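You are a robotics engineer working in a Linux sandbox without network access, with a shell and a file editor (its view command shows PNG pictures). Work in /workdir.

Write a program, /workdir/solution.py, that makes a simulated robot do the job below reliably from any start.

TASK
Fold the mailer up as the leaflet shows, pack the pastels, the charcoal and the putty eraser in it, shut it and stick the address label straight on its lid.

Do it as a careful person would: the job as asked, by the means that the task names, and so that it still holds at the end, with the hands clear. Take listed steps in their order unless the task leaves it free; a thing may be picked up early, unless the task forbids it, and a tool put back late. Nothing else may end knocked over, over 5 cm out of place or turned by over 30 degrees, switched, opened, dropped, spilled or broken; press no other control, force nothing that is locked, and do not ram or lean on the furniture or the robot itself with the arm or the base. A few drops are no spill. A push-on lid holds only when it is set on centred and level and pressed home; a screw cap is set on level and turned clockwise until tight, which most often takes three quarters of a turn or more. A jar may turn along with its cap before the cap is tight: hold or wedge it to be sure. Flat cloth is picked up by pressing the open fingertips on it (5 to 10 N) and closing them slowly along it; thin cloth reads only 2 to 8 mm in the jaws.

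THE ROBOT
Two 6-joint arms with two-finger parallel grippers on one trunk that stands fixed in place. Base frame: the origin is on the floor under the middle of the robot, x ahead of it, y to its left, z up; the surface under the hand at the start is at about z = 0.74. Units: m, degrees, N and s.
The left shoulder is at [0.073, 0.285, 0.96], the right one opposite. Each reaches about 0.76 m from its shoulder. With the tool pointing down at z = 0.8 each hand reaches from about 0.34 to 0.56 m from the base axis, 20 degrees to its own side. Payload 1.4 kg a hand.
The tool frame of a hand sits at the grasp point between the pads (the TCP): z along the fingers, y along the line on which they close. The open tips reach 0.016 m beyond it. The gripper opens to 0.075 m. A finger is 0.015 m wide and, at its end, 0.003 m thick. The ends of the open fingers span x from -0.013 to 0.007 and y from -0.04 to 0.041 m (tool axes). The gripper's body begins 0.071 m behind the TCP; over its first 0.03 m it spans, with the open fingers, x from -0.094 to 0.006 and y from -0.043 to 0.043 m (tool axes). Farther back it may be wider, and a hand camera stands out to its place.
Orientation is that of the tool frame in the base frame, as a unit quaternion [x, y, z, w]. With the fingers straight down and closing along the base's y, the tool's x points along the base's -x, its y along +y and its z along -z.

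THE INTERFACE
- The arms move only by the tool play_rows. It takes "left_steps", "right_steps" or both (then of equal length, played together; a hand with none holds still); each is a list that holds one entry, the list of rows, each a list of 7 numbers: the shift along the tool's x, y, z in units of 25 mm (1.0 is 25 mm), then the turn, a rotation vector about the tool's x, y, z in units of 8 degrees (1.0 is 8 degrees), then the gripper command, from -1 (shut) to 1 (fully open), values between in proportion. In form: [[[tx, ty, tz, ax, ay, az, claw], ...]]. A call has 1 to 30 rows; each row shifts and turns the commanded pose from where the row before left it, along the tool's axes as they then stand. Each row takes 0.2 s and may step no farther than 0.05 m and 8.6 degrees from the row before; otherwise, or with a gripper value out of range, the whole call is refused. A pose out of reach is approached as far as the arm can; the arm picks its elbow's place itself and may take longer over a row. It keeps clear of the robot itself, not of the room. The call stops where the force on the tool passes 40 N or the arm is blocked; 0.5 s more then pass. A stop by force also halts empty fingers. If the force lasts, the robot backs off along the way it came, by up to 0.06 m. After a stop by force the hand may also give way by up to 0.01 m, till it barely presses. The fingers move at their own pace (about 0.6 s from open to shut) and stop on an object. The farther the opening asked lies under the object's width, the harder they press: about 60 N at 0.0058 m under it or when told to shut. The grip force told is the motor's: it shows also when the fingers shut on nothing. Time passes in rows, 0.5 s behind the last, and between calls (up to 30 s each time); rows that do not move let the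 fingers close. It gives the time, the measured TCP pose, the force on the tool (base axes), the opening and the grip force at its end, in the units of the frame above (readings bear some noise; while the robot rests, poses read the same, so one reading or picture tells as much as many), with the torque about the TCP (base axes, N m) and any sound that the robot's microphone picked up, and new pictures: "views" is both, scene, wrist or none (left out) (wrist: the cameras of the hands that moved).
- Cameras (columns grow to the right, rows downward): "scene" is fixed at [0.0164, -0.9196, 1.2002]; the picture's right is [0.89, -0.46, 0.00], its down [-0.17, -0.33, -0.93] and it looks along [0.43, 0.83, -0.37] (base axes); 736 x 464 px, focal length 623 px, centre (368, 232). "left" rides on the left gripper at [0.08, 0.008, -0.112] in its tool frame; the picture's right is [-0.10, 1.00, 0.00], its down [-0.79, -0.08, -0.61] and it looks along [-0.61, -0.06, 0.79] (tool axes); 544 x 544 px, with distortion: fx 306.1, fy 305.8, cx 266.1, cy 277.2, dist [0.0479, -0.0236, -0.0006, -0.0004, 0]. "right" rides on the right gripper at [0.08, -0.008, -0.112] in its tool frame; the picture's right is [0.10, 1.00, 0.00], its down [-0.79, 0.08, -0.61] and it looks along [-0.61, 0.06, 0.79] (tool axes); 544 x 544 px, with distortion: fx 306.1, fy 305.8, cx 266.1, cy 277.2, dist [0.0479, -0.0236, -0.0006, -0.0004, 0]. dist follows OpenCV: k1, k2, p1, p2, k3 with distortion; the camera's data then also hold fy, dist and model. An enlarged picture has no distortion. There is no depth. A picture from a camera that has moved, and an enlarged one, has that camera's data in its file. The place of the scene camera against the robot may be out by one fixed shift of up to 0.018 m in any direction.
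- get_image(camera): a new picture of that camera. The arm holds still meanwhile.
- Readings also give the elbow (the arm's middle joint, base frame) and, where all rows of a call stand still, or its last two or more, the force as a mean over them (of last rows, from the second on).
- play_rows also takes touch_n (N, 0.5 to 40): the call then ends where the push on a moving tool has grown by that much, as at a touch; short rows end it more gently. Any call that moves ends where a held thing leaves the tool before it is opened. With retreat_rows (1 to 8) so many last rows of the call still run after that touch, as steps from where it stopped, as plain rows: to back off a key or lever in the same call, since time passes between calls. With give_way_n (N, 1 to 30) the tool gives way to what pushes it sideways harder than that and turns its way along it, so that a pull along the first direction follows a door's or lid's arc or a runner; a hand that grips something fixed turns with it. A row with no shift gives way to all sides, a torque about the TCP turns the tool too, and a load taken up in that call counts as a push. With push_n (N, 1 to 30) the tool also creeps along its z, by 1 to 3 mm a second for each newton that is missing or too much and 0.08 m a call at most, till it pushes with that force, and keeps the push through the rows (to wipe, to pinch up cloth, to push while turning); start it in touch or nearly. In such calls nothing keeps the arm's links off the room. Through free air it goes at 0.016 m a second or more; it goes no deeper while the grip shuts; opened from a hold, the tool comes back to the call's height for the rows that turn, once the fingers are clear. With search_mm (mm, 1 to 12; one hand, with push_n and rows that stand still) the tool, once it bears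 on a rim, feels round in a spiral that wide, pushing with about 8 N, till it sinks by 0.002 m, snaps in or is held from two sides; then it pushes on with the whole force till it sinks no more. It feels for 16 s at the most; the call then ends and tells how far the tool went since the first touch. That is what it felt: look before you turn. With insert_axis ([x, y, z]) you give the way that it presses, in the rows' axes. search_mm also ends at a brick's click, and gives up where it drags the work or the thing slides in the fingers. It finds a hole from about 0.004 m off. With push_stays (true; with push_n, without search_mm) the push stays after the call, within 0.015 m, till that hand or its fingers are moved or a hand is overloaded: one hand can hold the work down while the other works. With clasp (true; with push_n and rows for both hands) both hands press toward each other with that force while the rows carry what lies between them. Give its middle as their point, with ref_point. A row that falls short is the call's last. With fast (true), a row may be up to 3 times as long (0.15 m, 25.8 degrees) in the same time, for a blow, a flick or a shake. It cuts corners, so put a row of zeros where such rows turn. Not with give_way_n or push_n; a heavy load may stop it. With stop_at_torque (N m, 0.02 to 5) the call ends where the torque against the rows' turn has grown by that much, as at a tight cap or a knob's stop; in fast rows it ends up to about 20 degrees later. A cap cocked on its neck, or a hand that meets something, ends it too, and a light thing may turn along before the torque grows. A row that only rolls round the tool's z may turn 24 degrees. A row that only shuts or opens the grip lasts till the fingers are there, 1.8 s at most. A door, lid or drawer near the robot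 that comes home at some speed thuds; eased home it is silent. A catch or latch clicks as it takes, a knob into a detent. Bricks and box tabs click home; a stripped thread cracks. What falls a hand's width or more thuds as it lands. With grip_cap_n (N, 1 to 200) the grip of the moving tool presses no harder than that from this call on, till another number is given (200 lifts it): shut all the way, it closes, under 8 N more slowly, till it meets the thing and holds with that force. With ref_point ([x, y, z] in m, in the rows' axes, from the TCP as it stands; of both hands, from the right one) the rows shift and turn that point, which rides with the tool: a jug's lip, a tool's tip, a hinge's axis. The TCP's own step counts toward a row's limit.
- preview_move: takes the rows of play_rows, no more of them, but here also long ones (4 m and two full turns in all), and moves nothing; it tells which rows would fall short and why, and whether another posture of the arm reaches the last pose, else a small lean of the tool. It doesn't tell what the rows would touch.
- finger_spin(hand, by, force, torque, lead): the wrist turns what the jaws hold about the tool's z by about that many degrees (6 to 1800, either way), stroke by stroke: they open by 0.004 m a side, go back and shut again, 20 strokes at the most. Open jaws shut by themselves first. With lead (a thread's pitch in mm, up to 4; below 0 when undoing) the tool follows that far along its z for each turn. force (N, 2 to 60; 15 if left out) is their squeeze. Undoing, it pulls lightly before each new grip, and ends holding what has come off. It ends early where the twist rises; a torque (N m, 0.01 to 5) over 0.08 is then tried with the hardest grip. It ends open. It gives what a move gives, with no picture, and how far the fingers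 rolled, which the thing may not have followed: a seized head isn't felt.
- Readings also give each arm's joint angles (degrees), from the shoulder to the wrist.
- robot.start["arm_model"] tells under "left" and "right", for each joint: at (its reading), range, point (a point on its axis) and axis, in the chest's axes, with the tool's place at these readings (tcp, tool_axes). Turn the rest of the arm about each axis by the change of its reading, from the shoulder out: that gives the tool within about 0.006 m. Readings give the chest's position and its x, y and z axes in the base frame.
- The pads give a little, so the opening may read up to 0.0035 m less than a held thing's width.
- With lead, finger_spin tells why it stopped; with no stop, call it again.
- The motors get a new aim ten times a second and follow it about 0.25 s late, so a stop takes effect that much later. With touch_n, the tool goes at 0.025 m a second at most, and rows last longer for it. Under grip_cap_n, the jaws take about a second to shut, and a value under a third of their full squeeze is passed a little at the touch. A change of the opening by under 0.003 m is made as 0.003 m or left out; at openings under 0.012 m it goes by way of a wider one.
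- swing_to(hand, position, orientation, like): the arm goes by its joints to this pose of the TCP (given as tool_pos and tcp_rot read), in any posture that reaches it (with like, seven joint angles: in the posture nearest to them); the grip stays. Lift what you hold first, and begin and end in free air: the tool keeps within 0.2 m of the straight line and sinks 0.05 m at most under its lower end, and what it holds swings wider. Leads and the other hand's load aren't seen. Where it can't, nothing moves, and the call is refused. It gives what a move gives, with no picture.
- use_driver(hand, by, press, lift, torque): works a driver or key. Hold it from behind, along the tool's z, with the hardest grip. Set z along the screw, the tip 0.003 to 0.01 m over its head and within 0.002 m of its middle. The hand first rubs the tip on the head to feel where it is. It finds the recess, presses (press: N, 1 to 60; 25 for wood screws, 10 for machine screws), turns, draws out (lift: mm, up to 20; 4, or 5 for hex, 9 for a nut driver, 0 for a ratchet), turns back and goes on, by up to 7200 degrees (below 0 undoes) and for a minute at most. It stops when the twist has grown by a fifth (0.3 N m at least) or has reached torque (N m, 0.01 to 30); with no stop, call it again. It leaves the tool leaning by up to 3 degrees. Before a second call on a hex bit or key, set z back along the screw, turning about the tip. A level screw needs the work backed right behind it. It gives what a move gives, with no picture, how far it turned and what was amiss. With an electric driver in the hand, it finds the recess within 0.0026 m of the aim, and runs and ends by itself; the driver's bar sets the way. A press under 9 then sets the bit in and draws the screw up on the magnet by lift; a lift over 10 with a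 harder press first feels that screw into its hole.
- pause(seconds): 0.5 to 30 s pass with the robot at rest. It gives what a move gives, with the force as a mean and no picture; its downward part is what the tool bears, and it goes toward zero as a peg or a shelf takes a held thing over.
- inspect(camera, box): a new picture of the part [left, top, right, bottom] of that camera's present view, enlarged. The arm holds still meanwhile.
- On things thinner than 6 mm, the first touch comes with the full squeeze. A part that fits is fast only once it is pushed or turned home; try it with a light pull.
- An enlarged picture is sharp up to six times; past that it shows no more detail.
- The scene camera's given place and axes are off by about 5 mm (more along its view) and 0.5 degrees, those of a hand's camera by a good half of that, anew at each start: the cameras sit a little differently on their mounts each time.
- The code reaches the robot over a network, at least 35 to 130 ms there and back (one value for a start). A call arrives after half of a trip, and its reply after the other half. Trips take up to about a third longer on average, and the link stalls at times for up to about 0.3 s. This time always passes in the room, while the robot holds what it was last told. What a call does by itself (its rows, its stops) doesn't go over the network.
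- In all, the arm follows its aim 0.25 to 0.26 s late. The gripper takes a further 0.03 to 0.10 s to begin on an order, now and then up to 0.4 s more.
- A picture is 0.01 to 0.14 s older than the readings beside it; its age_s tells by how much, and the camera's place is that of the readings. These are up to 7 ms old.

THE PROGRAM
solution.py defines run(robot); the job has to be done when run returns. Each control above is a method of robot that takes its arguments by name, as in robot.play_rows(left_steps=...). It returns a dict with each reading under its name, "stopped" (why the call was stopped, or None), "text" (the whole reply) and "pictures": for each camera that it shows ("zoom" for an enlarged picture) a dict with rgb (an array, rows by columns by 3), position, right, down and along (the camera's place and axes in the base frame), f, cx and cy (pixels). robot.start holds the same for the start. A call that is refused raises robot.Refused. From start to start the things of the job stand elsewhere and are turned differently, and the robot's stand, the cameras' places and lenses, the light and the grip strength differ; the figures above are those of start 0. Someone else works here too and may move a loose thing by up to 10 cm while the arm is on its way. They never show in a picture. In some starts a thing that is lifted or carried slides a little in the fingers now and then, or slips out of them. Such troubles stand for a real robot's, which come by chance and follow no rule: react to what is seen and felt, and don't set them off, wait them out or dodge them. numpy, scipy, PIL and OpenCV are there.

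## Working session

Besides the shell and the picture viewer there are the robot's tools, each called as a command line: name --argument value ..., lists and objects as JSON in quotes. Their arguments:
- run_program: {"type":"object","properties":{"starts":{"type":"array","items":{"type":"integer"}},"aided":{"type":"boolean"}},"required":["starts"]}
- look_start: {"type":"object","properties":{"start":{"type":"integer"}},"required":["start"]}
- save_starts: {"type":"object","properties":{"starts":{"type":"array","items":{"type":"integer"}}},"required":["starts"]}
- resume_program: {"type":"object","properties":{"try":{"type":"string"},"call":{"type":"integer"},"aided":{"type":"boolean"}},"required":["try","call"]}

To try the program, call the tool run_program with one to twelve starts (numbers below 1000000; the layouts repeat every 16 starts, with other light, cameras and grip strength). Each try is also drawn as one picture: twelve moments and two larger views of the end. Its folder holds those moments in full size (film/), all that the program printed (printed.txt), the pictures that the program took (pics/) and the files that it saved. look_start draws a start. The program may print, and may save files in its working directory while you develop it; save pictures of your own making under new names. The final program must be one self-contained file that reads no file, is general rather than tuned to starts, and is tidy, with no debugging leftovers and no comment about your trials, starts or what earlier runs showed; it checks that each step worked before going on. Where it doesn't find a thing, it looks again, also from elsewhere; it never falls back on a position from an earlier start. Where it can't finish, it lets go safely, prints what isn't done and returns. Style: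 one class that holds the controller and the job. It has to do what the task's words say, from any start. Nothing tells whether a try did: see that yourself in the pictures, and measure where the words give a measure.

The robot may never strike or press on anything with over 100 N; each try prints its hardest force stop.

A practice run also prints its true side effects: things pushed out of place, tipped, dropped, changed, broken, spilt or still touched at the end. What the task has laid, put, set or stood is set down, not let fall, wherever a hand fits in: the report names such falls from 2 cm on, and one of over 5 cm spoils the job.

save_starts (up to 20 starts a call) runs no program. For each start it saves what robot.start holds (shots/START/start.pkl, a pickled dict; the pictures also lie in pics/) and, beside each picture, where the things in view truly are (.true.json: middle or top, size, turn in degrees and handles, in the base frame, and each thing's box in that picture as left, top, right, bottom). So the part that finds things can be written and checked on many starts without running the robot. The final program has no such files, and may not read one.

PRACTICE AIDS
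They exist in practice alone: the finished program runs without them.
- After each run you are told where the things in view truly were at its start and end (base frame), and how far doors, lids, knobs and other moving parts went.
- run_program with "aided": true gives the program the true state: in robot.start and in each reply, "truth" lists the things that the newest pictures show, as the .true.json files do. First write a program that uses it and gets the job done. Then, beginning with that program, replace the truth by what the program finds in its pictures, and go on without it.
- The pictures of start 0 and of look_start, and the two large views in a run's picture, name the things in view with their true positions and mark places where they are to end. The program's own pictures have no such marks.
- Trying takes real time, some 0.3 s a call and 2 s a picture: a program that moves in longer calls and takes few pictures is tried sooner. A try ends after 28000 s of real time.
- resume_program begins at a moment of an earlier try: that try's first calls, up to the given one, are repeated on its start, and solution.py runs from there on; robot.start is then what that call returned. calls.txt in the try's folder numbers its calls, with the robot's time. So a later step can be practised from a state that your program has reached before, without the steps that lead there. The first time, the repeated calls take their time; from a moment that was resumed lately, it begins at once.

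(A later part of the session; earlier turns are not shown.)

```bash
cd /workdir; ls; wc -l dev/*.py; nproc; free -g
```

```text
__pycache__
b.sh
dev
last.sh
mk.sh
pics
runs
shots
solution.py
start0
v
z.sh
   17 dev/cal1.py
   30 dev/cal2.py
   24 dev/cal3.py
   45 dev/cal4.py
   41 dev/caldes.py
  201 dev/ctl.py
   72 dev/dbg.py
   51 dev/dry.py
   19 dev/e.py
  118 dev/fold.py
  432 dev/geo.py
   30 dev/geo1.py
   49 dev/geo2.py
   19 dev/hv.py
   29 dev/lay.py
   71 dev/lib0.py
   13 dev/mont.py
   79 dev/sim.py
    4 dev/t1.py
  127 dev/vis0.py
 1471 total
2
               total        used        free      shared  buff/cache   available
Mem:               3           0           3           0           0           3
Swap:              0           0           0
```

```bash
cd /workdir; cat dev/geo.py
```

```text
from types import SimpleNamespace

import cv2
import numpy as np
from scipy.spatial.transform import Rotation

HANDS = ("left", "right")
OTHER = {"left": "right", "right": "left"}
SIDE = {"left": -1, "right": 1}
TABLE = 0.74
CARD = 0.003
TIP = 0.016
MM = 0.001


# ---------------------------------------------------------------- geometry

def turn(axis, degrees):
    return cv2.Rodrigues(np.array(axis, float) * np.radians(degrees))[0]


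def rx(degrees):
    return turn((1, 0, 0), degrees)


def ry(degrees):
    return turn((0, 1, 0), degrees)


def rz(degrees):
    return turn((0, 0, 1), degrees)


def pose(p=(0, 0, 0), R=np.eye(3)):
    T = np.eye(4)
    T[:3, :3], T[:3, 3] = R, p
    return T


def inv(T):
    return pose(-T[:3, :3].T @ T[:3, 3], T[:3, :3].T)


def apply(T, points):
    return np.asarray(points, float) @ T[:3, :3].T + T[:3, 3]


def twist(v):
    return pose(v[:3], cv2.Rodrigues(np.array(v[3:6], float))[0])


def untwist(T):
    return np.r_[T[:3, 3], Rotation.from_matrix(T[:3, :3]).as_rotvec()]


def unit(v):
    v = np.asarray(v, float)
    return v / (np.linalg.norm(v, axis=-1, keepdims=True) + 1e-12)


def flat_pose(x, y, yaw, z=TABLE):
    return pose((x, y, z), rz(yaw))


def yaw_of(T):
    return np.degrees(np.arctan2(T[1, 0], T[0, 0]))


def down(camera):
    """Tool orientation with the fingers straight down and the camera's side toward that azimuth."""
    return rz(camera) @ np.diag([1.0, -1.0, -1.0])


def aim(along, camera):
    z = unit(along)
    x = unit(np.asarray(camera, float) - z * (z @ camera))
    return np.column_stack([x, np.cross(z, x), z])


def hand_at(point, R, local=(0, 0, TIP)):
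    """Tool pose that puts the tool's point `local` on `point`."""
    return pose(np.asarray(point, float) - R @ np.asarray(local, float), R)


def blend(A, B, u):
    w = Rotation.from_matrix(A[:3, :3].T @ B[:3, :3]).as_rotvec()
    return pose(A[:3, 3] + u * (B[:3, 3] - A[:3, 3]), A[:3, :3] @ cv2.Rodrigues(w * u)[0])


def shifted(T, by):
    return pose(T[:3, 3] + by, T[:3, :3])


def inside(polygon, points):
    a, b = polygon, np.roll(polygon, -1, 0)
    x, y = points[:, :1], points[:, 1:2]
    crossing = (b[:, 0] - a[:, 0]) * (y - a[:, 1]) / (b[:, 1] - a[:, 1] + 1e-12) + a[:, 0]
    return (((a[:, 1] > y) != (b[:, 1] > y)) & (x < crossing)).sum(1) % 2 == 1


def outline(polygon, step):
    """Points along an anticlockwise polygon, with their outward normals."""
    points, normals = [], []
    for a, b in zip(polygon, np.roll(polygon, -1, 0)):
        length, along = np.linalg.norm(b - a), unit(b - a)
        n = int(round((length - 2 * MM) / step))
        for i in range(n):
            points.append(a + along * (MM + (length - 2 * MM) * (i + 0.5) / n))
            normals.append((along[1], -along[0]))
    return np.array(points), np.array(normals)


# ---------------------------------------------------------------- the mailer
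# Its frame lies on the table under the middle of its floor: y toward the lid,
# x to the right as seen from the front wall. A crease angle is 0 when flat.

def build_panels():
    def mirrored(half):
        return half + [(-x, y) for x, y in half[::-1]]

    ear = [(95, 61.5), (145.5, 61.5), (149.1, 65), (149.1, 111.6), (123.5, 125.6), (95, 127.3)]
    wing = [(87.1, 131.5), (97, 133.5), (107, 137.3), (117, 143.8), (127, 152.6), (137.8, 165.2),
            (148.2, 180.2), (148.2, 215.7), (87.1, 237)]
    inner = [(176, -56), (244, -53.2), (244, -42), (245, -41), (245, -21), (244, -20)]
    parts = {
        "base": (None, (0, 0), (1, 0), mirrored([(98.3, -59), (98.3, 59)])),
        "front": ("base", (0, -59), (-1, 0),
                  mirrored([(0, -118), (8, -121.3), (11.2, -129.3), (95, -129.3), (95, -59)])[:-1]),
        "back": ("base", (0, 59), (1, 0), mirrored([(95, 59), (95, 129), (87.3, 129), (87.3, 130.1)])),
        "lid": ("back", (0, 130.1), (1, 0), mirrored([(87.3, 130.1), (87.3, 244.3)])),
        "tuck": ("lid", (0, 244.3), (1, 0),
                 mirrored([(82.2, 244.3), (82.1, 287), (79.6, 297.2), (73.2, 304.4), (66, 307.7), (58, 308.4)])),
    }
    for side, tag in ((1, "R"), (-1, "L")):
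        for name, parent, x, shape in (
                ("fear", "front", 95, [(x, -y) for x, y in ear]),
                ("bear", "back", 95, ear),
                ("outer", "base", 98.3, [(98.3, -60.2), (169.3, -60.2), (169.3, 60.2), (98.3, 60.2)]),
                ("top", "outer" + tag, 169.3, [(169.3, -56.2), (176, -56), (176, 56), (169.3, 56.2)]),
                ("inner", "top" + tag, 176, inner + [(x, -y) for x, y in inner[::-1]]),
                ("wing", "lid", 87.1, wing)):
            parts[name + tag] = (parent, (side * x, 0), (0, -side), [(side * u, v) for u, v in shape])
    panels = {}
    for name, (parent, pivot, axis, shape) in parts.items():
        shape = np.array(shape, float) * MM
        if cv2.contourArea(shape.astype("f4"), oriented=True) < 0:
            shape = shape[::-1]
        on_crease = shape[np.abs((shape - np.array(pivot) * MM) @ (axis[1], axis[0])) < MM / 10] @ axis
        panels[name] = SimpleNamespace(parent=parent, shape=shape, axis=np.array([*axis, 0.0]),
                                       stiffness=0.058 * np.ptp(on_crease) if parent else 0,
                                       pivot=np.array([pivot[0] * MM, pivot[1] * MM, CARD / 2]))
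    return panels


PANELS = build_panels()
SLOTS = [np.array([(sx * x, sy * y) for x, y in ((89, 18.7), (93.6, 18.7), (93.6, 42.9), (89, 42.9))][::-sx * sy]) * MM
         for sx in (1, -1) for sy in (1, -1)]


def panel_poses(angles):
    poses = {"base": np.eye(4)}
    for name, panel in PANELS.items():
        if panel.parent:
            R = turn(panel.axis, angles.get(name, 0.0))
            poses[name] = poses[panel.parent] @ pose(panel.pivot - R @ panel.pivot, R)
    return poses


def crease_moment(name, angle):
    """What it takes (N m) to hold a crease at this angle."""
    return PANELS[name].stiffness * min(angle, 11 + 0.37 * (angle - 11))


def sprung(angle):
    """Where a crease comes to rest after it was bent to this angle."""
    return max(0.0, 0.63 * (angle - 11))


def blank_edges():
    """Points on the rim of the flat blank and of its slots, with tangents and outward directions."""
    points, normals = [], []
    for panel in PANELS.values():
        p, n = outline(panel.shape, 5 * MM)
        free = ~np.any([inside(other.shape, p + n * d * MM) for other in PANELS.values() for d in (0.5, 5)], 0)
        points.append(p[free])
        normals.append(n[free])
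    for slot in SLOTS:
        p, n = outline(slot, 2.5 * MM)
        points.append(p)
        normals.append(n)
    p, n = np.vstack(points), np.vstack(normals)
    zero = np.zeros(len(p))
    return np.c_[p, zero + CARD], np.c_[-n[:, 1], n[:, 0], zero], np.c_[n, zero]


BLANK = blank_edges()


# ---------------------------------------------------------------- the hand

MOUNTS = {hand: pose((0.0795, 0.0072 * s, -0.1125), Rotation.from_matrix(np.transpose(
    [(-0.098 * s, 0.995, 0), (-0.787, -0.0775 * s, -0.612), (-0.609, -0.06 * s, 0.791)])).as_matrix())
    for hand, s in (("left", 1), ("right", -1))}
FINGER_HULLS = [np.array(hull) * MM for hull in (
    [(7, 0, 16), (7, 2, 16), (-7.5, 0, 16), (7, 6, -13), (-35, 0, -25), (7, 0, -30)],
    [(7, 6, -13), (7, 0, -13), (-35, 0, -25), (7, 26, -62), (7, 27, -82), (7, 0, -82), (-92, 0, -62), (-92, 25, -72)])]
PALM_HULL = np.array([(x, y, z) for x in (7, -70) for y in (-47, 47) for z in (-74, -125)]) * MM


def hand_hulls(gap):
    return [(hull + (0, gap / 2, 0)) * (1, s, 1) for hull in FINGER_HULLS for s in (1, -1)] + [PALM_HULL]


def finger_edges(gap):
    """Points on the fingers' outline as the hand's camera sees it, with tangents and outward directions."""
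    runs = [((7, 2.15, 8), (7, 4.95, -8), (0, 1, 0), 6), ((7, 8.15, -20), (7, 20.6, -50), (0, 1, 0), 6),
            ((4.3, 0.9, 15.5), (4.3, 1.1, 15.5), (0, 0, 1), 3)]
    if gap > 0.05:
        runs.append(((-12.9, 0, 8), (-35.2, 0, -25), (-1, 0, 0), 6))
    rows = [np.array([(a + u * np.subtract(b, a)) * MM + (0, gap / 2, 0), unit(np.subtract(b, a)), out]) * (1, s, 1)
            for s in (1, -1) for a, b, out, n in runs for u in np.linspace(0, 1, n)]
    return tuple(np.transpose(rows, (1, 0, 2)))


# ---------------------------------------------------------------- pictures

def make_view(picture):
    """A picture without distortion and colour cast, with the channels that the finders use."""
    K = np.array([[picture["f"], 0, picture["cx"]], [0, picture.get("fy", picture["f"]), picture["cy"]], [0, 0, 1.0]])
    rgb = np.array(picture["rgb"])
    valid = np.full(rgb.shape[:2], 255, "u1")
    if "dist" in picture:
        rgb, valid = (cv2.undistort(im, K, np.array(picture["dist"], float)) for im in (rgb, valid))
    valid = cv2.erode((valid > 250).astype("u1"), np.ones((5, 5), "u1"), borderValue=0)
    soft = cv2.GaussianBlur(rgb.astype("f4"), (0, 0), 1.5).reshape(-1, 3)
    pale = soft[(np.ptp(soft, axis=1) < 0.3 * soft.max(1)) & (soft.max(1) > 25)]
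    pale = pale[pale[:, 1] >= np.median(pale[:, 1])] if len(pale) > 100 else np.ones((1, 3))
    colour = (rgb / np.median(pale / pale[:, 1:2], 0)).astype("f4")
    chroma = colour[..., 1:].mean(2) - colour[..., 0]
    teal = cv2.GaussianBlur(chroma, (0, 0), 1) / (cv2.GaussianBlur(colour[..., 1], (0, 0), 1) + 12)
    axes = Rotation.from_matrix(np.column_stack([picture[k] for k in ("right", "down", "along")]))
    return SimpleNamespace(K=K, colour=colour, chroma=chroma, teal=teal, grey=colour.mean(2), valid=valid,
                           T=pose(picture["position"], axes.as_matrix()))


def project(view, points):
    return points[:, :2] / np.maximum(points[:, 2:], 1e-3) * view.K[[0, 1], [0, 1]] + view.K[:2, 2]


def sample(image, pixels):
    pixels = np.asarray(pixels, "f4")
    if not len(pixels):
        return np.zeros(pixels.shape[:-1] + image.shape[2:], "f4")
    u, v = (pixels[..., i].reshape(len(pixels), -1) for i in (0, 1))
    return cv2.remap(image.astype("f4"), u, v, cv2.INTER_LINEAR).reshape(pixels.shape[:-1] + image.shape[2:])


def hide(view, hulls, margin):
    """Marks what these convex bodies (camera frame) cover as not to be used."""
    mask = np.zeros_like(view.valid)
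    for hull in hulls:
        hull = hull[hull[:, 2] > 0.015]
        if len(hull) > 2:
            cv2.fillConvexPoly(mask, cv2.convexHull(project(view, hull).astype("i4")), 1)
    view.valid = view.valid & (1 - cv2.dilate(mask, np.ones((2 * margin + 1,) * 2, "u1")))


def edge_pixels(view, T, edges):
    """Pixels of 3-D edge points (T: their frame in the camera's) and the outward normals there."""
    points, tangents, outward = edges
    pixels = project(view, apply(T, points))
    along = project(view, apply(T, points + MM * tangents)) - pixels
    normals = unit(np.c_[along[:, 1], -along[:, 0]])
    side = ((project(view, apply(T, points + MM * outward)) - pixels) * normals).sum(1)
    return pixels, normals * np.where(side < 0, -1, 1)[:, None]


def find_steps(image, pixels, normals, reach, sign):
    """Offset along each normal to the best rise (sign 1), fall (-1) or either (0), and its strength."""
    k = np.arange(-reach - 2, reach + 2.01, 0.5)
    line = pixels[:, None] + k[None, :, None] * normals[:, None]
    across = np.c_[-normals[:, 1], normals[:, 0]][:, None]
    profile = sum(sample(image, line + o * across) for o in (-1.2, 0, 1.2)) / 3
    kernel = np.array([[-1, -2, -2.5, -1.7, 0, 1.7, 2.5, 2, 1]], "f4") / 7.2
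    slope, k = cv2.filter2D(profile, -1, kernel)[:, 3:-3], k[3:-3]
    slope = slope * sign if sign else np.abs(slope)
    mid = slope[:, 1:-1]
    score = np.where((mid >= slope[:, :-2]) & (mid >= slope[:, 2:]), mid * np.exp(-0.5 * (k[1:-1] / reach) ** 2), 0)
    i, rows = score.argmax(1) + 1, np.arange(len(pixels))
    a, b, c = slope[rows, i - 1], slope[rows, i], slope[rows, i + 1]
    return k[i] + np.clip(0.25 * (a - c) / (a - 2 * b + c - 1e-9), -0.25, 0.25), np.where(score.max(1) > 0, b, 0)


def solve(residual, x, prior, spread, scale, sigma=None, rounds=3):
    """Robust least squares with a Gaussian prior; returns the values, their information and the residuals."""
    for _ in range(rounds):
        r = residual(x)
        J = np.column_stack([(residual(x + d) - r) / 1e-3 for d in np.diag(spread * 1e-3)])
        w = 1 / (1 + (r / scale) ** 2) ** 2 / (sigma or 0.6 * scale) ** 2
        H = J.T @ (J * w[:, None]) + np.eye(len(x))
        x = x - spread * np.linalg.solve(H, J.T @ (w * r) + (x - prior) / spread)
    return x, H / np.outer(spread, spread), residual(x)


def table_map(view, z, xs, ys):
    """Pixels of a grid of places at height z."""
    gx, gy = np.meshgrid(xs, ys)
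    points = apply(inv(view.T), np.stack([gx, gy, np.full_like(gx, z)], -1).reshape(-1, 3))
    pixels = project(view, points)
    pixels[points[:, 2] < 0.02] = -9
    return pixels.reshape(*gx.shape, 2)


def find_blank(view):
    """Rough place of the flat blank, and the share of it that the picture confirms."""
    cell = 4 * MM
    xs, ys = np.arange(-0.2, 1.0, cell), np.arange(-0.65, 0.7, cell)
    pixels = table_map(view, TABLE + CARD, xs, ys)
    votes = (np.where(sample(view.teal, pixels) > 0.25, 1, -1) * (sample(view.valid, pixels) > 0.9)).astype("f4")
    found = []
    for yaw in range(-165, -14, 3):
        stencil = np.zeros((170, 170), "u1")
        for panel in PANELS.values():
            corners = panel.shape @ rz(yaw)[:2, :2].T / cell + 85
            cv2.fillPoly(stencil, [np.round(corners * 16).astype("i4")], 1, shift=4)
        _, best, _, (i, j) = cv2.minMaxLoc(cv2.matchTemplate(votes, stencil.astype("f4"), cv2.TM_CCORR))
        found.append((best / stencil.sum(), xs[i + 85], ys[j + 85], yaw))
    share, x, y, yaw = max(found)
    return flat_pose(x, y, yaw), share


def fit_blank(view, mailer):
    """The flat blank's pose in the camera's frame, its information, and the share of its rim that fits."""
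    T0, x = inv(view.T) @ mailer, np.zeros(6)
    spread = np.array([0.02] * 3 + [0.06] * 3)
    for reach in (25, 18, 12, 8, 5, 3, 2, 2):
        T = twist(x) @ T0
        pixels, normals = edge_pixels(view, T, BLANK)
        shown = (apply(T, BLANK[0])[:, 2] > 0.03) & (sample(view.valid, pixels) > 0.99)
        offset, strength = find_steps(view.chroma, pixels, normals, reach, -1)
        goal = pixels + (offset[:, None] + 0.3) * normals
        use = shown & (strength > 5) & (sample(view.valid, goal) > 0.99) & (sample(view.teal, goal - 3 * normals) > 0.2)
        if use.sum() < 60:
            return T, None, 0.0
        x, H, r = solve(lambda x: ((project(view, apply(twist(x) @ T0, BLANK[0][use])) - goal[use]) * normals[use]).sum(1),
                        x, np.zeros(6), spread, reach * (0.4 if reach > 4 else 0.3))
    return twist(x) @ T0, H, (np.abs(r) < 1).sum() / shown.sum()


def fit_mount(hand, views):
    """Where the camera sits on the hand, from the outline of the fingers in its pictures."""
    x, spread = np.zeros(6), np.array([1.6 * MM, 1.6 * MM, 3 * MM, 0.004, 0.004, 0.004])
    for reach in (10, 6, 3, 2):
        marks = []
        for view in views:
            edges = finger_edges(view.gap)
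            pixels, normals = edge_pixels(view, inv(MOUNTS[hand] @ twist(x)), edges)
            offset, strength = find_steps(view.grey, pixels, normals, reach, 1)
            use = strength > 6
            marks.append((edges[0][use], (pixels + offset[:, None] * normals)[use], normals[use]))
        points, goal, normals = (np.vstack(part) for part in zip(*marks))
        x = solve(lambda x: ((project(views[0], apply(inv(MOUNTS[hand] @ twist(x)), points)) - goal) * normals).sum(1),
                  x, np.zeros(6), spread, reach * 0.4)[0]
    return MOUNTS[hand] @ twist(x)


# ---------------------------------------------------------------- the arms

JOINTS = [0, 1, 3, 4, 5, 6]
# An arm's errors: joint offsets, sag per N m of weight (joints 2 to 4), shift and tilt of its foot, shift of its hand.
ERROR_MEAN = np.r_[np.zeros(6), 0, 0.3, 0.38, np.zeros(9)]
ERROR_SPREAD = np.r_[0.8, 0.8, 1.5, 2.5, 2.5, 2.5, 0.04, 0.08, 0.2, [4 * MM] * 3, [0.005] * 3, [0.7 * MM] * 3]
PLAY = np.array([0.11, 0.05, 0, 0, 0.05, 0.05])
STIFFNESS = np.array([250, 300, 300, 18, 13, 11])


def make_chain(model, chest):
    axes = unit(np.array(model["axis"])[JOINTS])
    cross = [np.cross(np.eye(3), a) for a in axes]
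    return SimpleNamespace(at=np.array(model["at"])[JOINTS], limits=np.array(model["range"])[JOINTS], axes=axes,
                           points=np.array(model["point"])[JOINTS] + chest, cross=[(K, K @ K) for K in cross],
                           tool=pose(model["tcp"] + chest, Rotation.from_matrix(np.transpose(model["tool_axes"])).as_matrix()))


def forward(chain, q):
    """The tool's pose, and a point on each joint's axis with that axis."""
    R, t, points, axes = np.eye(3), np.zeros(3), [], []
    for angle, point, axis, (K, KK) in zip(np.radians(q - chain.at), chain.points, chain.axes, chain.cross):
        points.append(R @ point + t)
        axes.append(R @ axis)
        R = R + R @ (np.sin(angle) * K + (1 - np.cos(angle)) * KK)
        t = points[-1] - R @ point
    return pose(t, R) @ chain.tool, np.array(points), np.array(axes)


def true_forward(chain, errors, q):
    T, P, A = forward(chain, q)
    masses = np.array([0.9, 0.46, 0.4, 0.7, 1.3])
    places = np.array([(P[2] + P[3]) / 2, (P[3] + P[4]) / 2, P[5], apply(T, (-0.04, 0, -0.1)), (P[1] + P[2]) / 2])
    bent = q + errors[:6]
    for j, part in ((1, slice(0, 5)), (2, slice(0, 4)), (3, slice(1, 4))):
        arm = masses[part] @ (places[part] - P[j])
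        bent[j] -= errors[5 + j] * 9.81 * (A[j, 0] * arm[1] - A[j, 1] * arm[0])
    foot = pose(chain.points[0])
    return foot @ twist(errors[9:15]) @ inv(foot) @ forward(chain, bent)[0] @ pose(errors[15:18])


def any_inverse(chain, errors, goal):
    """As `inverse`, from postures that point the arm at the goal."""
    reach = goal[:3, 3] - 0.2 * goal[:3, 2] - chain.points[0]
    swing = chain.axes[0, 2] * np.degrees(np.arctan2(reach[1], reach[0]))
    for roll in (0, -90, 90):
        q, margin = inverse(chain, errors, goal, (swing, 20, 95, 60, 90, roll))
        if margin > 0:
            break
    return q, margin


def inverse(chain, errors, goal, q):
    """Joint readings that bring the hand to `goal`, and how many degrees they stay within the joints' ends."""
    q = np.array(q, float)
    for _ in range(25):
        T = true_forward(chain, errors, q)
        miss = np.r_[goal[:3, 3] - T[:3, 3], 0.2 * cv2.Rodrigues(goal[:3, :3] @ T[:3, :3].T)[0].ravel()]
        if np.linalg.norm(miss) < 5e-5:
            return q, min((q - chain.limits[:, 0]).min(), (chain.limits[:, 1] - q).min())
        T, P, A = forward(chain, q)
        J = np.vstack([np.cross(A, T[:3, 3] - P).T, 0.2 * A.T])
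        step = np.degrees(np.linalg.solve(J.T @ J + 1e-5 * np.eye(6), J.T @ miss))
        q += step * min(1, 25 / np.abs(step).max())
        q[2] = max(q[2], 1)
    return q, -99
```

```bash
cd /workdir; cat dev/ctl.py dev/fold.py
```

```text
# ---------------------------------------------------------------- the job

PARKED = np.array([-8, 4, 101, 73, 90, -8.0])
SURVEY = np.array([(0, 21, 103, 67, 51, -8), (27, -18, 144, -1, 81, 26), (72, 7, 120, 52, 134, -43),
                   (57, 53, 52, 76, 104, -74), (63, 38, 62, 78, 130, 66)], float)
POINT = np.array([0, 0, TIP])
UP = np.array([0, 0, 1.0])


class Unfinished(Exception):
    pass


class Job:
    def __init__(self, robot):
        self.robot = robot
        self.reply = robot.start
        chest = np.array(robot.start["chest position"])
        self.chain = {h: make_chain(robot.start["arm_model"][h], chest) for h in HANDS}
        self.errors = {h: ERROR_MEAN.copy() for h in HANDS}
        self.mount = dict(MOUNTS)
        self.heading = {h: np.zeros(6) for h in HANDS}
        self.claw = {h: 1.0 for h in HANDS}
        self.command, self.aimed, self.goal = {}, {}, {}
        for h in HANDS:
            self.resync(h)
        self.mailer = None
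        self.angles = {}

    # ------------------------------------------------------------ readings

    def joints(self, h):
        return np.array(self.reply[h + "_joint angles"])[JOINTS]

    def read_pose(self, h):
        return pose(self.reply[h + "_tool_pos"], Rotation.from_quat(self.reply[h + "_tcp_rot"]).as_matrix())

    def gap(self, h):
        return self.reply[h + "_finger_gap"]

    def force(self, h):
        return np.array(self.reply[h + "_wrist_force"])

    def hand(self, h):
        """Where the hand truly is."""
        q, chain = self.joints(h), self.chain[h]
        return self.read_pose(h) @ inv(forward(chain, q)[0]) @ self.posed(h, q - PLAY * self.heading[h])

    def posed(self, h, q):
        return true_forward(self.chain[h], self.errors[h], q)

    def tip(self, h, local=POINT):
        """A point of the hand in the mailer's frame, in millimetres."""
        return apply(inv(self.mailer) @ self.hand(h), local) / MM

    def take(self, reply):
        before = {h: self.joints(h) for h in HANDS}
        self.reply = reply
        for h in HANDS:
            moved = self.joints(h) - before[h]
            self.heading[h] = np.clip(self.heading[h] + moved / 0.15 * (np.abs(moved) > 0.15), -1, 1)

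    def resync(self, h):
        self.command[h], self.aimed[h], self.goal[h] = self.read_pose(h), self.joints(h), self.hand(h)

    # ------------------------------------------------------------ motion

    def at(self, point, R, local=POINT):
        """The hand's pose with its point `local` on `point` (mm) and turned by R, both in the mailer's frame."""
        return self.mailer @ hand_at(np.array(point, float) * MM, R, local)

    def posture(self, h, goal):
        q, margin = any_inverse(self.chain[h], self.errors[h], goal)
        if margin < 0.5:
            raise Unfinished(f"the {h} hand can't reach {np.round(goal[:3, 3], 3)}: {np.round(q)}")
        return q

    def pressing(self, h, point, R, force, local=POINT):
        """As `at`, but so far beyond that the soft joints push there with `force`."""
        q = self.posture(h, self.at(point, R, local))
        T, points, axes = forward(self.chain[h], q)
        torque = np.cross(axes, apply(T, local) - points) @ self.mailer[:3, :3] @ force
        return self.posed(h, q + np.degrees(torque / STIFFNESS))

    def move(self, paths, speed=0.15, rest=0, jaws=None, **options):
        """Takes each hand through its poses, in step with the other; `jaws` is the opening in millimetres."""
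        paths = {h: [p] if isinstance(p, np.ndarray) else list(p) for h, p in paths.items()}
        legs = max(map(len, paths.values()))
        paths = {h: [self.goal[h]] + p + p[-1:] * (legs - len(p)) for h, p in paths.items()}
        goals = {h: [] for h in paths}
        for i in range(legs):
            steps = [untwist(inv(p[i]) @ p[i + 1]) for p in paths.values()]
            n = max(max(np.linalg.norm(s[:3]) / (0.2 * speed), np.degrees(np.linalg.norm(s[3:])) / 7.5) for s in steps)
            n = max(1, int(np.ceil(n - 1e-6)))
            for h, p in paths.items():
                goals[h] += [blend(p[i], p[i + 1], k / n) for k in range(1, n)] + [p[i + 1]]
        plans = {h: self.plan(h, g + g[-1:] * rest) for h, g in goals.items()}
        rows = {}
        for h, (steps, self.command[h], self.aimed[h]) in plans.items():
            self.goal[h] = goals[h][-1]
            self.claw[h] = self.claw[h] if jaws is None else float(np.clip(jaws / 37.5 - 1, -1, 1))
            rows[h] = [[*(s[:3] / 0.025).tolist(), *(np.degrees(s[3:]) / 8).tolist(), self.claw[h]] for s in steps]
        for i in range(0, len(steps), 30):
            self.take(self.robot.play_rows(**{h + "_steps": [r[i:i + 30]] for h, r in rows.items()}, **options))
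            if self.reply["stopped"] or "out of reach" in self.reply["text"]:
                for h in HANDS if "measured one" in self.reply["text"] else rows:
                    self.resync(h)
                return False
        return True

    def plan(self, h, goals):
        command, q, steps = self.command[h], self.aimed[h], []
        for goal in goals:
            q, margin = inverse(self.chain[h], self.errors[h], goal, q)
            if margin < 0.3:
                raise Unfinished(f"the {h} hand can't reach {np.round(goal[:3, 3], 3)}: {np.round(q)}")
            T = forward(self.chain[h], q)[0]
            steps.append(untwist(inv(command) @ T))
            command = T
        return steps, command, q

    def glide(self, goals, **options):
        """Takes each hand by its joints to a pose or a posture."""
        ends = {h: g if g.ndim == 1 else self.posture(h, g) for h, g in goals.items()}
        n = max(int(np.abs(q - self.aimed[h]).max() / 4.5) + 1 for h, q in ends.items())
        return self.move({h: [self.posed(h, k) for k in np.linspace(self.aimed[h], q, n + 1)[1:]]
                          for h, q in ends.items()}, speed=0.24, **options)

    def jaws(self, h, opening, **options):
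        self.move({h: self.goal[h]}, jaws=opening, **options)

    def rise(self, *hands, height=0.94):
        self.move({h: shifted(self.goal[h], (0, 0, max(0.0, height - self.goal[h][2, 3]))) for h in hands})

    def park(self, *hands):
        self.glide({h: PARKED for h in hands})

    def settle(self, h, goal, within=1.0 * MM, tries=3, local=POINT):
        """Shifts the command until the fingertips rest at `goal`."""
        for _ in range(tries):
            miss = apply(goal, local) - apply(self.hand(h), local)
            if np.linalg.norm(miss) < within:
                break
            self.move({h: shifted(self.goal[h], miss)}, rest=1)

    # ------------------------------------------------------------ seeing

    def look(self, h):
        view = make_view(self.robot.get_image(camera=h)["pictures"][h])
        view.hand, view.gap, view.q = h, self.gap(h), self.joints(h) - PLAY * self.heading[h]
        view.slip = view.T @ inv(MOUNTS[h]) @ inv(forward(self.chain[h], self.joints(h))[0])
        view.T = view.slip @ self.posed(h, view.q) @ self.mount[h]
        hide(view, [apply(inv(self.mount[h]), hull) for hull in hand_hulls(view.gap)], 6)
        hide(view, [apply(inv(view.T) @ self.hand(OTHER[h]), hull) for hull in hand_hulls(self.gap(OTHER[h]))], 8)
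        return view

    def survey(self):
        """Looks at the flat blank from many postures to learn where it and the hands truly are."""
        views = []
        self.rise(*HANDS)
        self.park(*HANDS)
        for h in HANDS:
            for i, q in enumerate(SURVEY):
                self.glide({h: q}, jaws=0 if i == 3 else 75, rest=2)
                view = self.look(h)
                view.blank, view.information, share = fit_blank(view, find_blank(view)[0])
                log(h, i, 'fit %.2f' % share)
                if share > 0.7:
                    views.append(view)
            self.park(h)
        log('res', self.calibrate(views))

    def calibrate(self, views):
        """Fits the arms' errors and the blank's place to the pictures of the flat blank."""
        n = len(ERROR_MEAN)
        for h in HANDS:
            self.mount[h] = fit_mount(h, [v for v in views if v.hand == h])
        noise = np.diag(np.array([0.4 * MM] * 3 + [0.002] * 3) ** 2)
        roots = [np.linalg.inv(np.linalg.cholesky(9 * np.linalg.inv(v.information) + noise)) for v in views]

        def residual(x):
            parts = []
            for v, root in zip(views, roots):
                errors = x[:n] if v.hand == "left" else x[n:2 * n]
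                camera = v.slip @ true_forward(self.chain[v.hand], errors, v.q) @ self.mount[v.hand]
                parts.append(root @ untwist(inv(camera) @ flat_pose(*x[-3:]) @ inv(v.blank)))
            return np.concatenate(parts)

        seen = views[-1].T @ views[-1].blank
        place = [seen[0, 3], seen[1, 3], yaw_of(seen)]
        x = prior = np.r_[ERROR_MEAN, ERROR_MEAN, place]
        spread = np.r_[ERROR_SPREAD, ERROR_SPREAD, 0.1, 0.1, 20]
        for scale in (200, 20, 4):
            x, _, r = solve(residual, x, prior, spread, scale, sigma=1, rounds=2)
        self.errors, self.mailer = {"left": x[:n], "right": x[n:2 * n]}, flat_pose(*x[-3:])
        for h in HANDS:
            self.goal[h] = self.posed(h, self.aimed[h])
        log('prior', np.round(((x - prior) / spread)[:-3], 1))
        return np.abs(r).reshape(-1, 6).max(1)

    # ------------------------------------------------------------ ways to handle card

    def crease(self, name):
        """A crease's frame (mm) in the mailer's: x along it, y toward its flap when flat, z to the inner side."""
        panel = PANELS[name]
        frame = panel_poses(self.angles)[panel.parent] @ pose(
            panel.pivot, np.column_stack([panel.axis, np.cross(UP, panel.axis), UP]))
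        return pose(frame[:3, 3] / MM, frame[:3, :3])

    def hover(self, h, point, R, height=110, **options):
        self.glide({h: self.at((point[0], point[1], height), R)}, **options)

    def hold(self, h, point, R, force=22, height=110):
        """Pins the mailer to the table with the shut fingertips."""
        self.hover(h, point, R, height, jaws=0)
        self.move({h: self.at((*point, 10), R)}, rest=1)
        self.move({h: self.pressing(h, (*point, 3), R, (0, 0, -force))}, speed=0.04)
        self.pin = np.array([*point, 3.0])
        self.note(h, 'hold')

    def lift_off(self, *hands, height=110):
        """Takes the load off the hands, then lifts them straight up."""
        rests = {h: self.hand(h) for h in hands}
        self.move({h: [shifted(T, (0, 0, 5 * MM)), shifted(T, (0, 0, TABLE + height * MM - apply(T, POINT)[2]))]
                   for h, T in rests.items()})

    def toward_pin(self, point, force, most=0.6):
        """The force, with its level part turned toward the finger that holds the mailer so that this won't spin."""
        level, way = force * (1, 1, 0), unit((self.pin - point) * (1, 1, 0))
        side = np.cross(UP, level)
        return force + side * np.clip(way @ side / max(way @ level, 1e-6), -most, most)

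    def drag(self, goal):
        """Slides the flat blank to `goal` under a fingertip of each hand."""
        spots = {h: np.array([SIDE[h] * 130, -20, 3.0]) for h in HANDS}
        R = {h: ry(SIDE[h] * 10) @ rx(5) @ down(-90) for h in HANDS}
        self.glide({h: self.at(spots[h] + (0, 0, 100), R[h]) for h in HANDS}, jaws=0)
        self.move({h: self.at(spots[h] + (0, 0, 7), R[h]) for h in HANDS}, rest=1)
        self.move({h: self.pressing(h, spots[h], R[h], (0, 0, -10)) for h in HANDS}, speed=0.04)
        start, paths = self.mailer, {h: [] for h in HANDS}
        for u in np.linspace(0, 1, 6):
            self.mailer = blend(start, goal, u)
            for h in HANDS:
                way = (apply(goal, spots[h] * MM) - apply(start, spots[h] * MM)) @ self.mailer[:3, :3]
                pull = 6 * way / max(np.linalg.norm(way), 10 * MM)
                paths[h].append(self.pressing(h, spots[h], R[h], pull + (0, 0, -10)))
        self.move(paths, speed=0.08, rest=1)
        self.lift_off(*HANDS)

    def pry(self, h, name, along, edge, R, rise=36, lean=14):
        """Lifts a flat flap by friction on its cut edge, far enough that it stays a little up."""
        C = self.crease(name)
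        axis, out = C[:3, 0], C[:3, 1]
        foot = apply(C, (along, edge + 2, -1.5))
        self.hover(h, foot + 6 * out, R, jaws=0)
        self.move({h: self.at(foot + 6 * out + 6 * UP, R)}, rest=1)
        self.move({h: self.pressing(h, foot + 6 * out, R, -6 * UP)}, speed=0.03)
        self.note(h, 'down')
        self.move({h: self.pressing(h, foot, R, self.toward_pin(foot, -8 * out - 6 * UP))}, speed=0.06)
        self.note(h, 'push')
        path = []
        for angle in np.linspace(4, rise, 5):
            flap = C @ pose(R=rx(angle))
            point = apply(flap, (along, edge + 2, -1.5))
            force = flap[:3, :3] @ (0, -8, crease_moment(name, angle) / (edge * MM)) + 2 * UP
            tilted = turn(axis, lean * angle / rise) @ R
            path.append(self.pressing(h, point, tilted, self.toward_pin(point, force)))
        self.move({h: path}, speed=0.08)
        self.note(h, 'pried')
        self.move({h: self.at(point + 12 * out + 10 * UP, tilted)}, speed=0.1)
        self.angles[name] = sprung(rise)

    def fold(self, h, name, along, edge, upright, end, leans=(5, 20)):
        """Gets under a flap that stands a little up and carries it round to the angle `end`."""
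        C = self.crease(name)
        out, begin = C[:3, 1], self.angles[name]
        depth = min(15.0, edge * np.sin(np.radians(begin)) - 2)
        path = []
        for angle in np.linspace(begin, end, int((end - begin) / 9) + 2):
            flap = C @ pose(R=rx(angle))
            R = turn(C[:3, 0], -np.interp(angle, (begin, 70), leans)) @ upright
            slant = np.radians(max(80 - angle, 0))
            point = apply(flap, (along, edge - depth * np.cos(slant), -3.5 - depth * np.sin(slant)))
            push = max(crease_moment(name, angle) * min(1, (angle - begin) / 12), 0) / ((edge - depth / 2) * MM)
            force = flap[:3, :3] @ (0, -2, push)
            path.append(self.pressing(h, point, R, self.toward_pin(point, force)))
            if angle == begin:
                self.move({h: [self.at(point + 22 * out + 15 * UP, R), self.at(point + 15 * out, R)]})
        for i in range(0, len(path), 5):
            self.move({h: path[i:i + 5]}, speed=0.08)
            self.note(h, 'fold')
        self.angles[name] = sprung(end)
        back = [apply(C @ pose(R=rx(angle)), (along, reach, -3.5)) for angle, reach in
                ((end - 20, edge - depth + 3), (end - 40, edge), (end - 55, edge + 25))]
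        self.move({h: [self.at(point, R) for point in back]}, speed=0.1)
        self.note(h, 'let go')

    # ------------------------------------------------------------ the steps

    def front_wall(self):
        self.hold("right", (30, 28), ry(25) @ down(-90))
        R = ry(-15) @ down(180)
        self.pry("left", "front", 32, 70.3, R)
        self.note("left", 'rest')
        self.fold("left", "front", 32, 70.3, R, 155)
        self.lift_off("left")
        self.park("left")
        self.lift_off("right")

    def back_ear(self, h):
        s, name = SIDE[h], "bear" + h[0].upper()
        self.hold(OTHER[h], (-s * 15, 88), rx(20) @ ry(-s * 15) @ down(-90), height=130)
        R = rx(12) @ down(-90)
        self.pry(h, name, -s * 88, 54.1, R, rise=42, lean=20)
        self.note(h, 'rest')
        self.fold(h, name, -s * 88, 54.1, R, 155, (15, 20))
        self.lift_off(h, OTHER[h], height=130)
```

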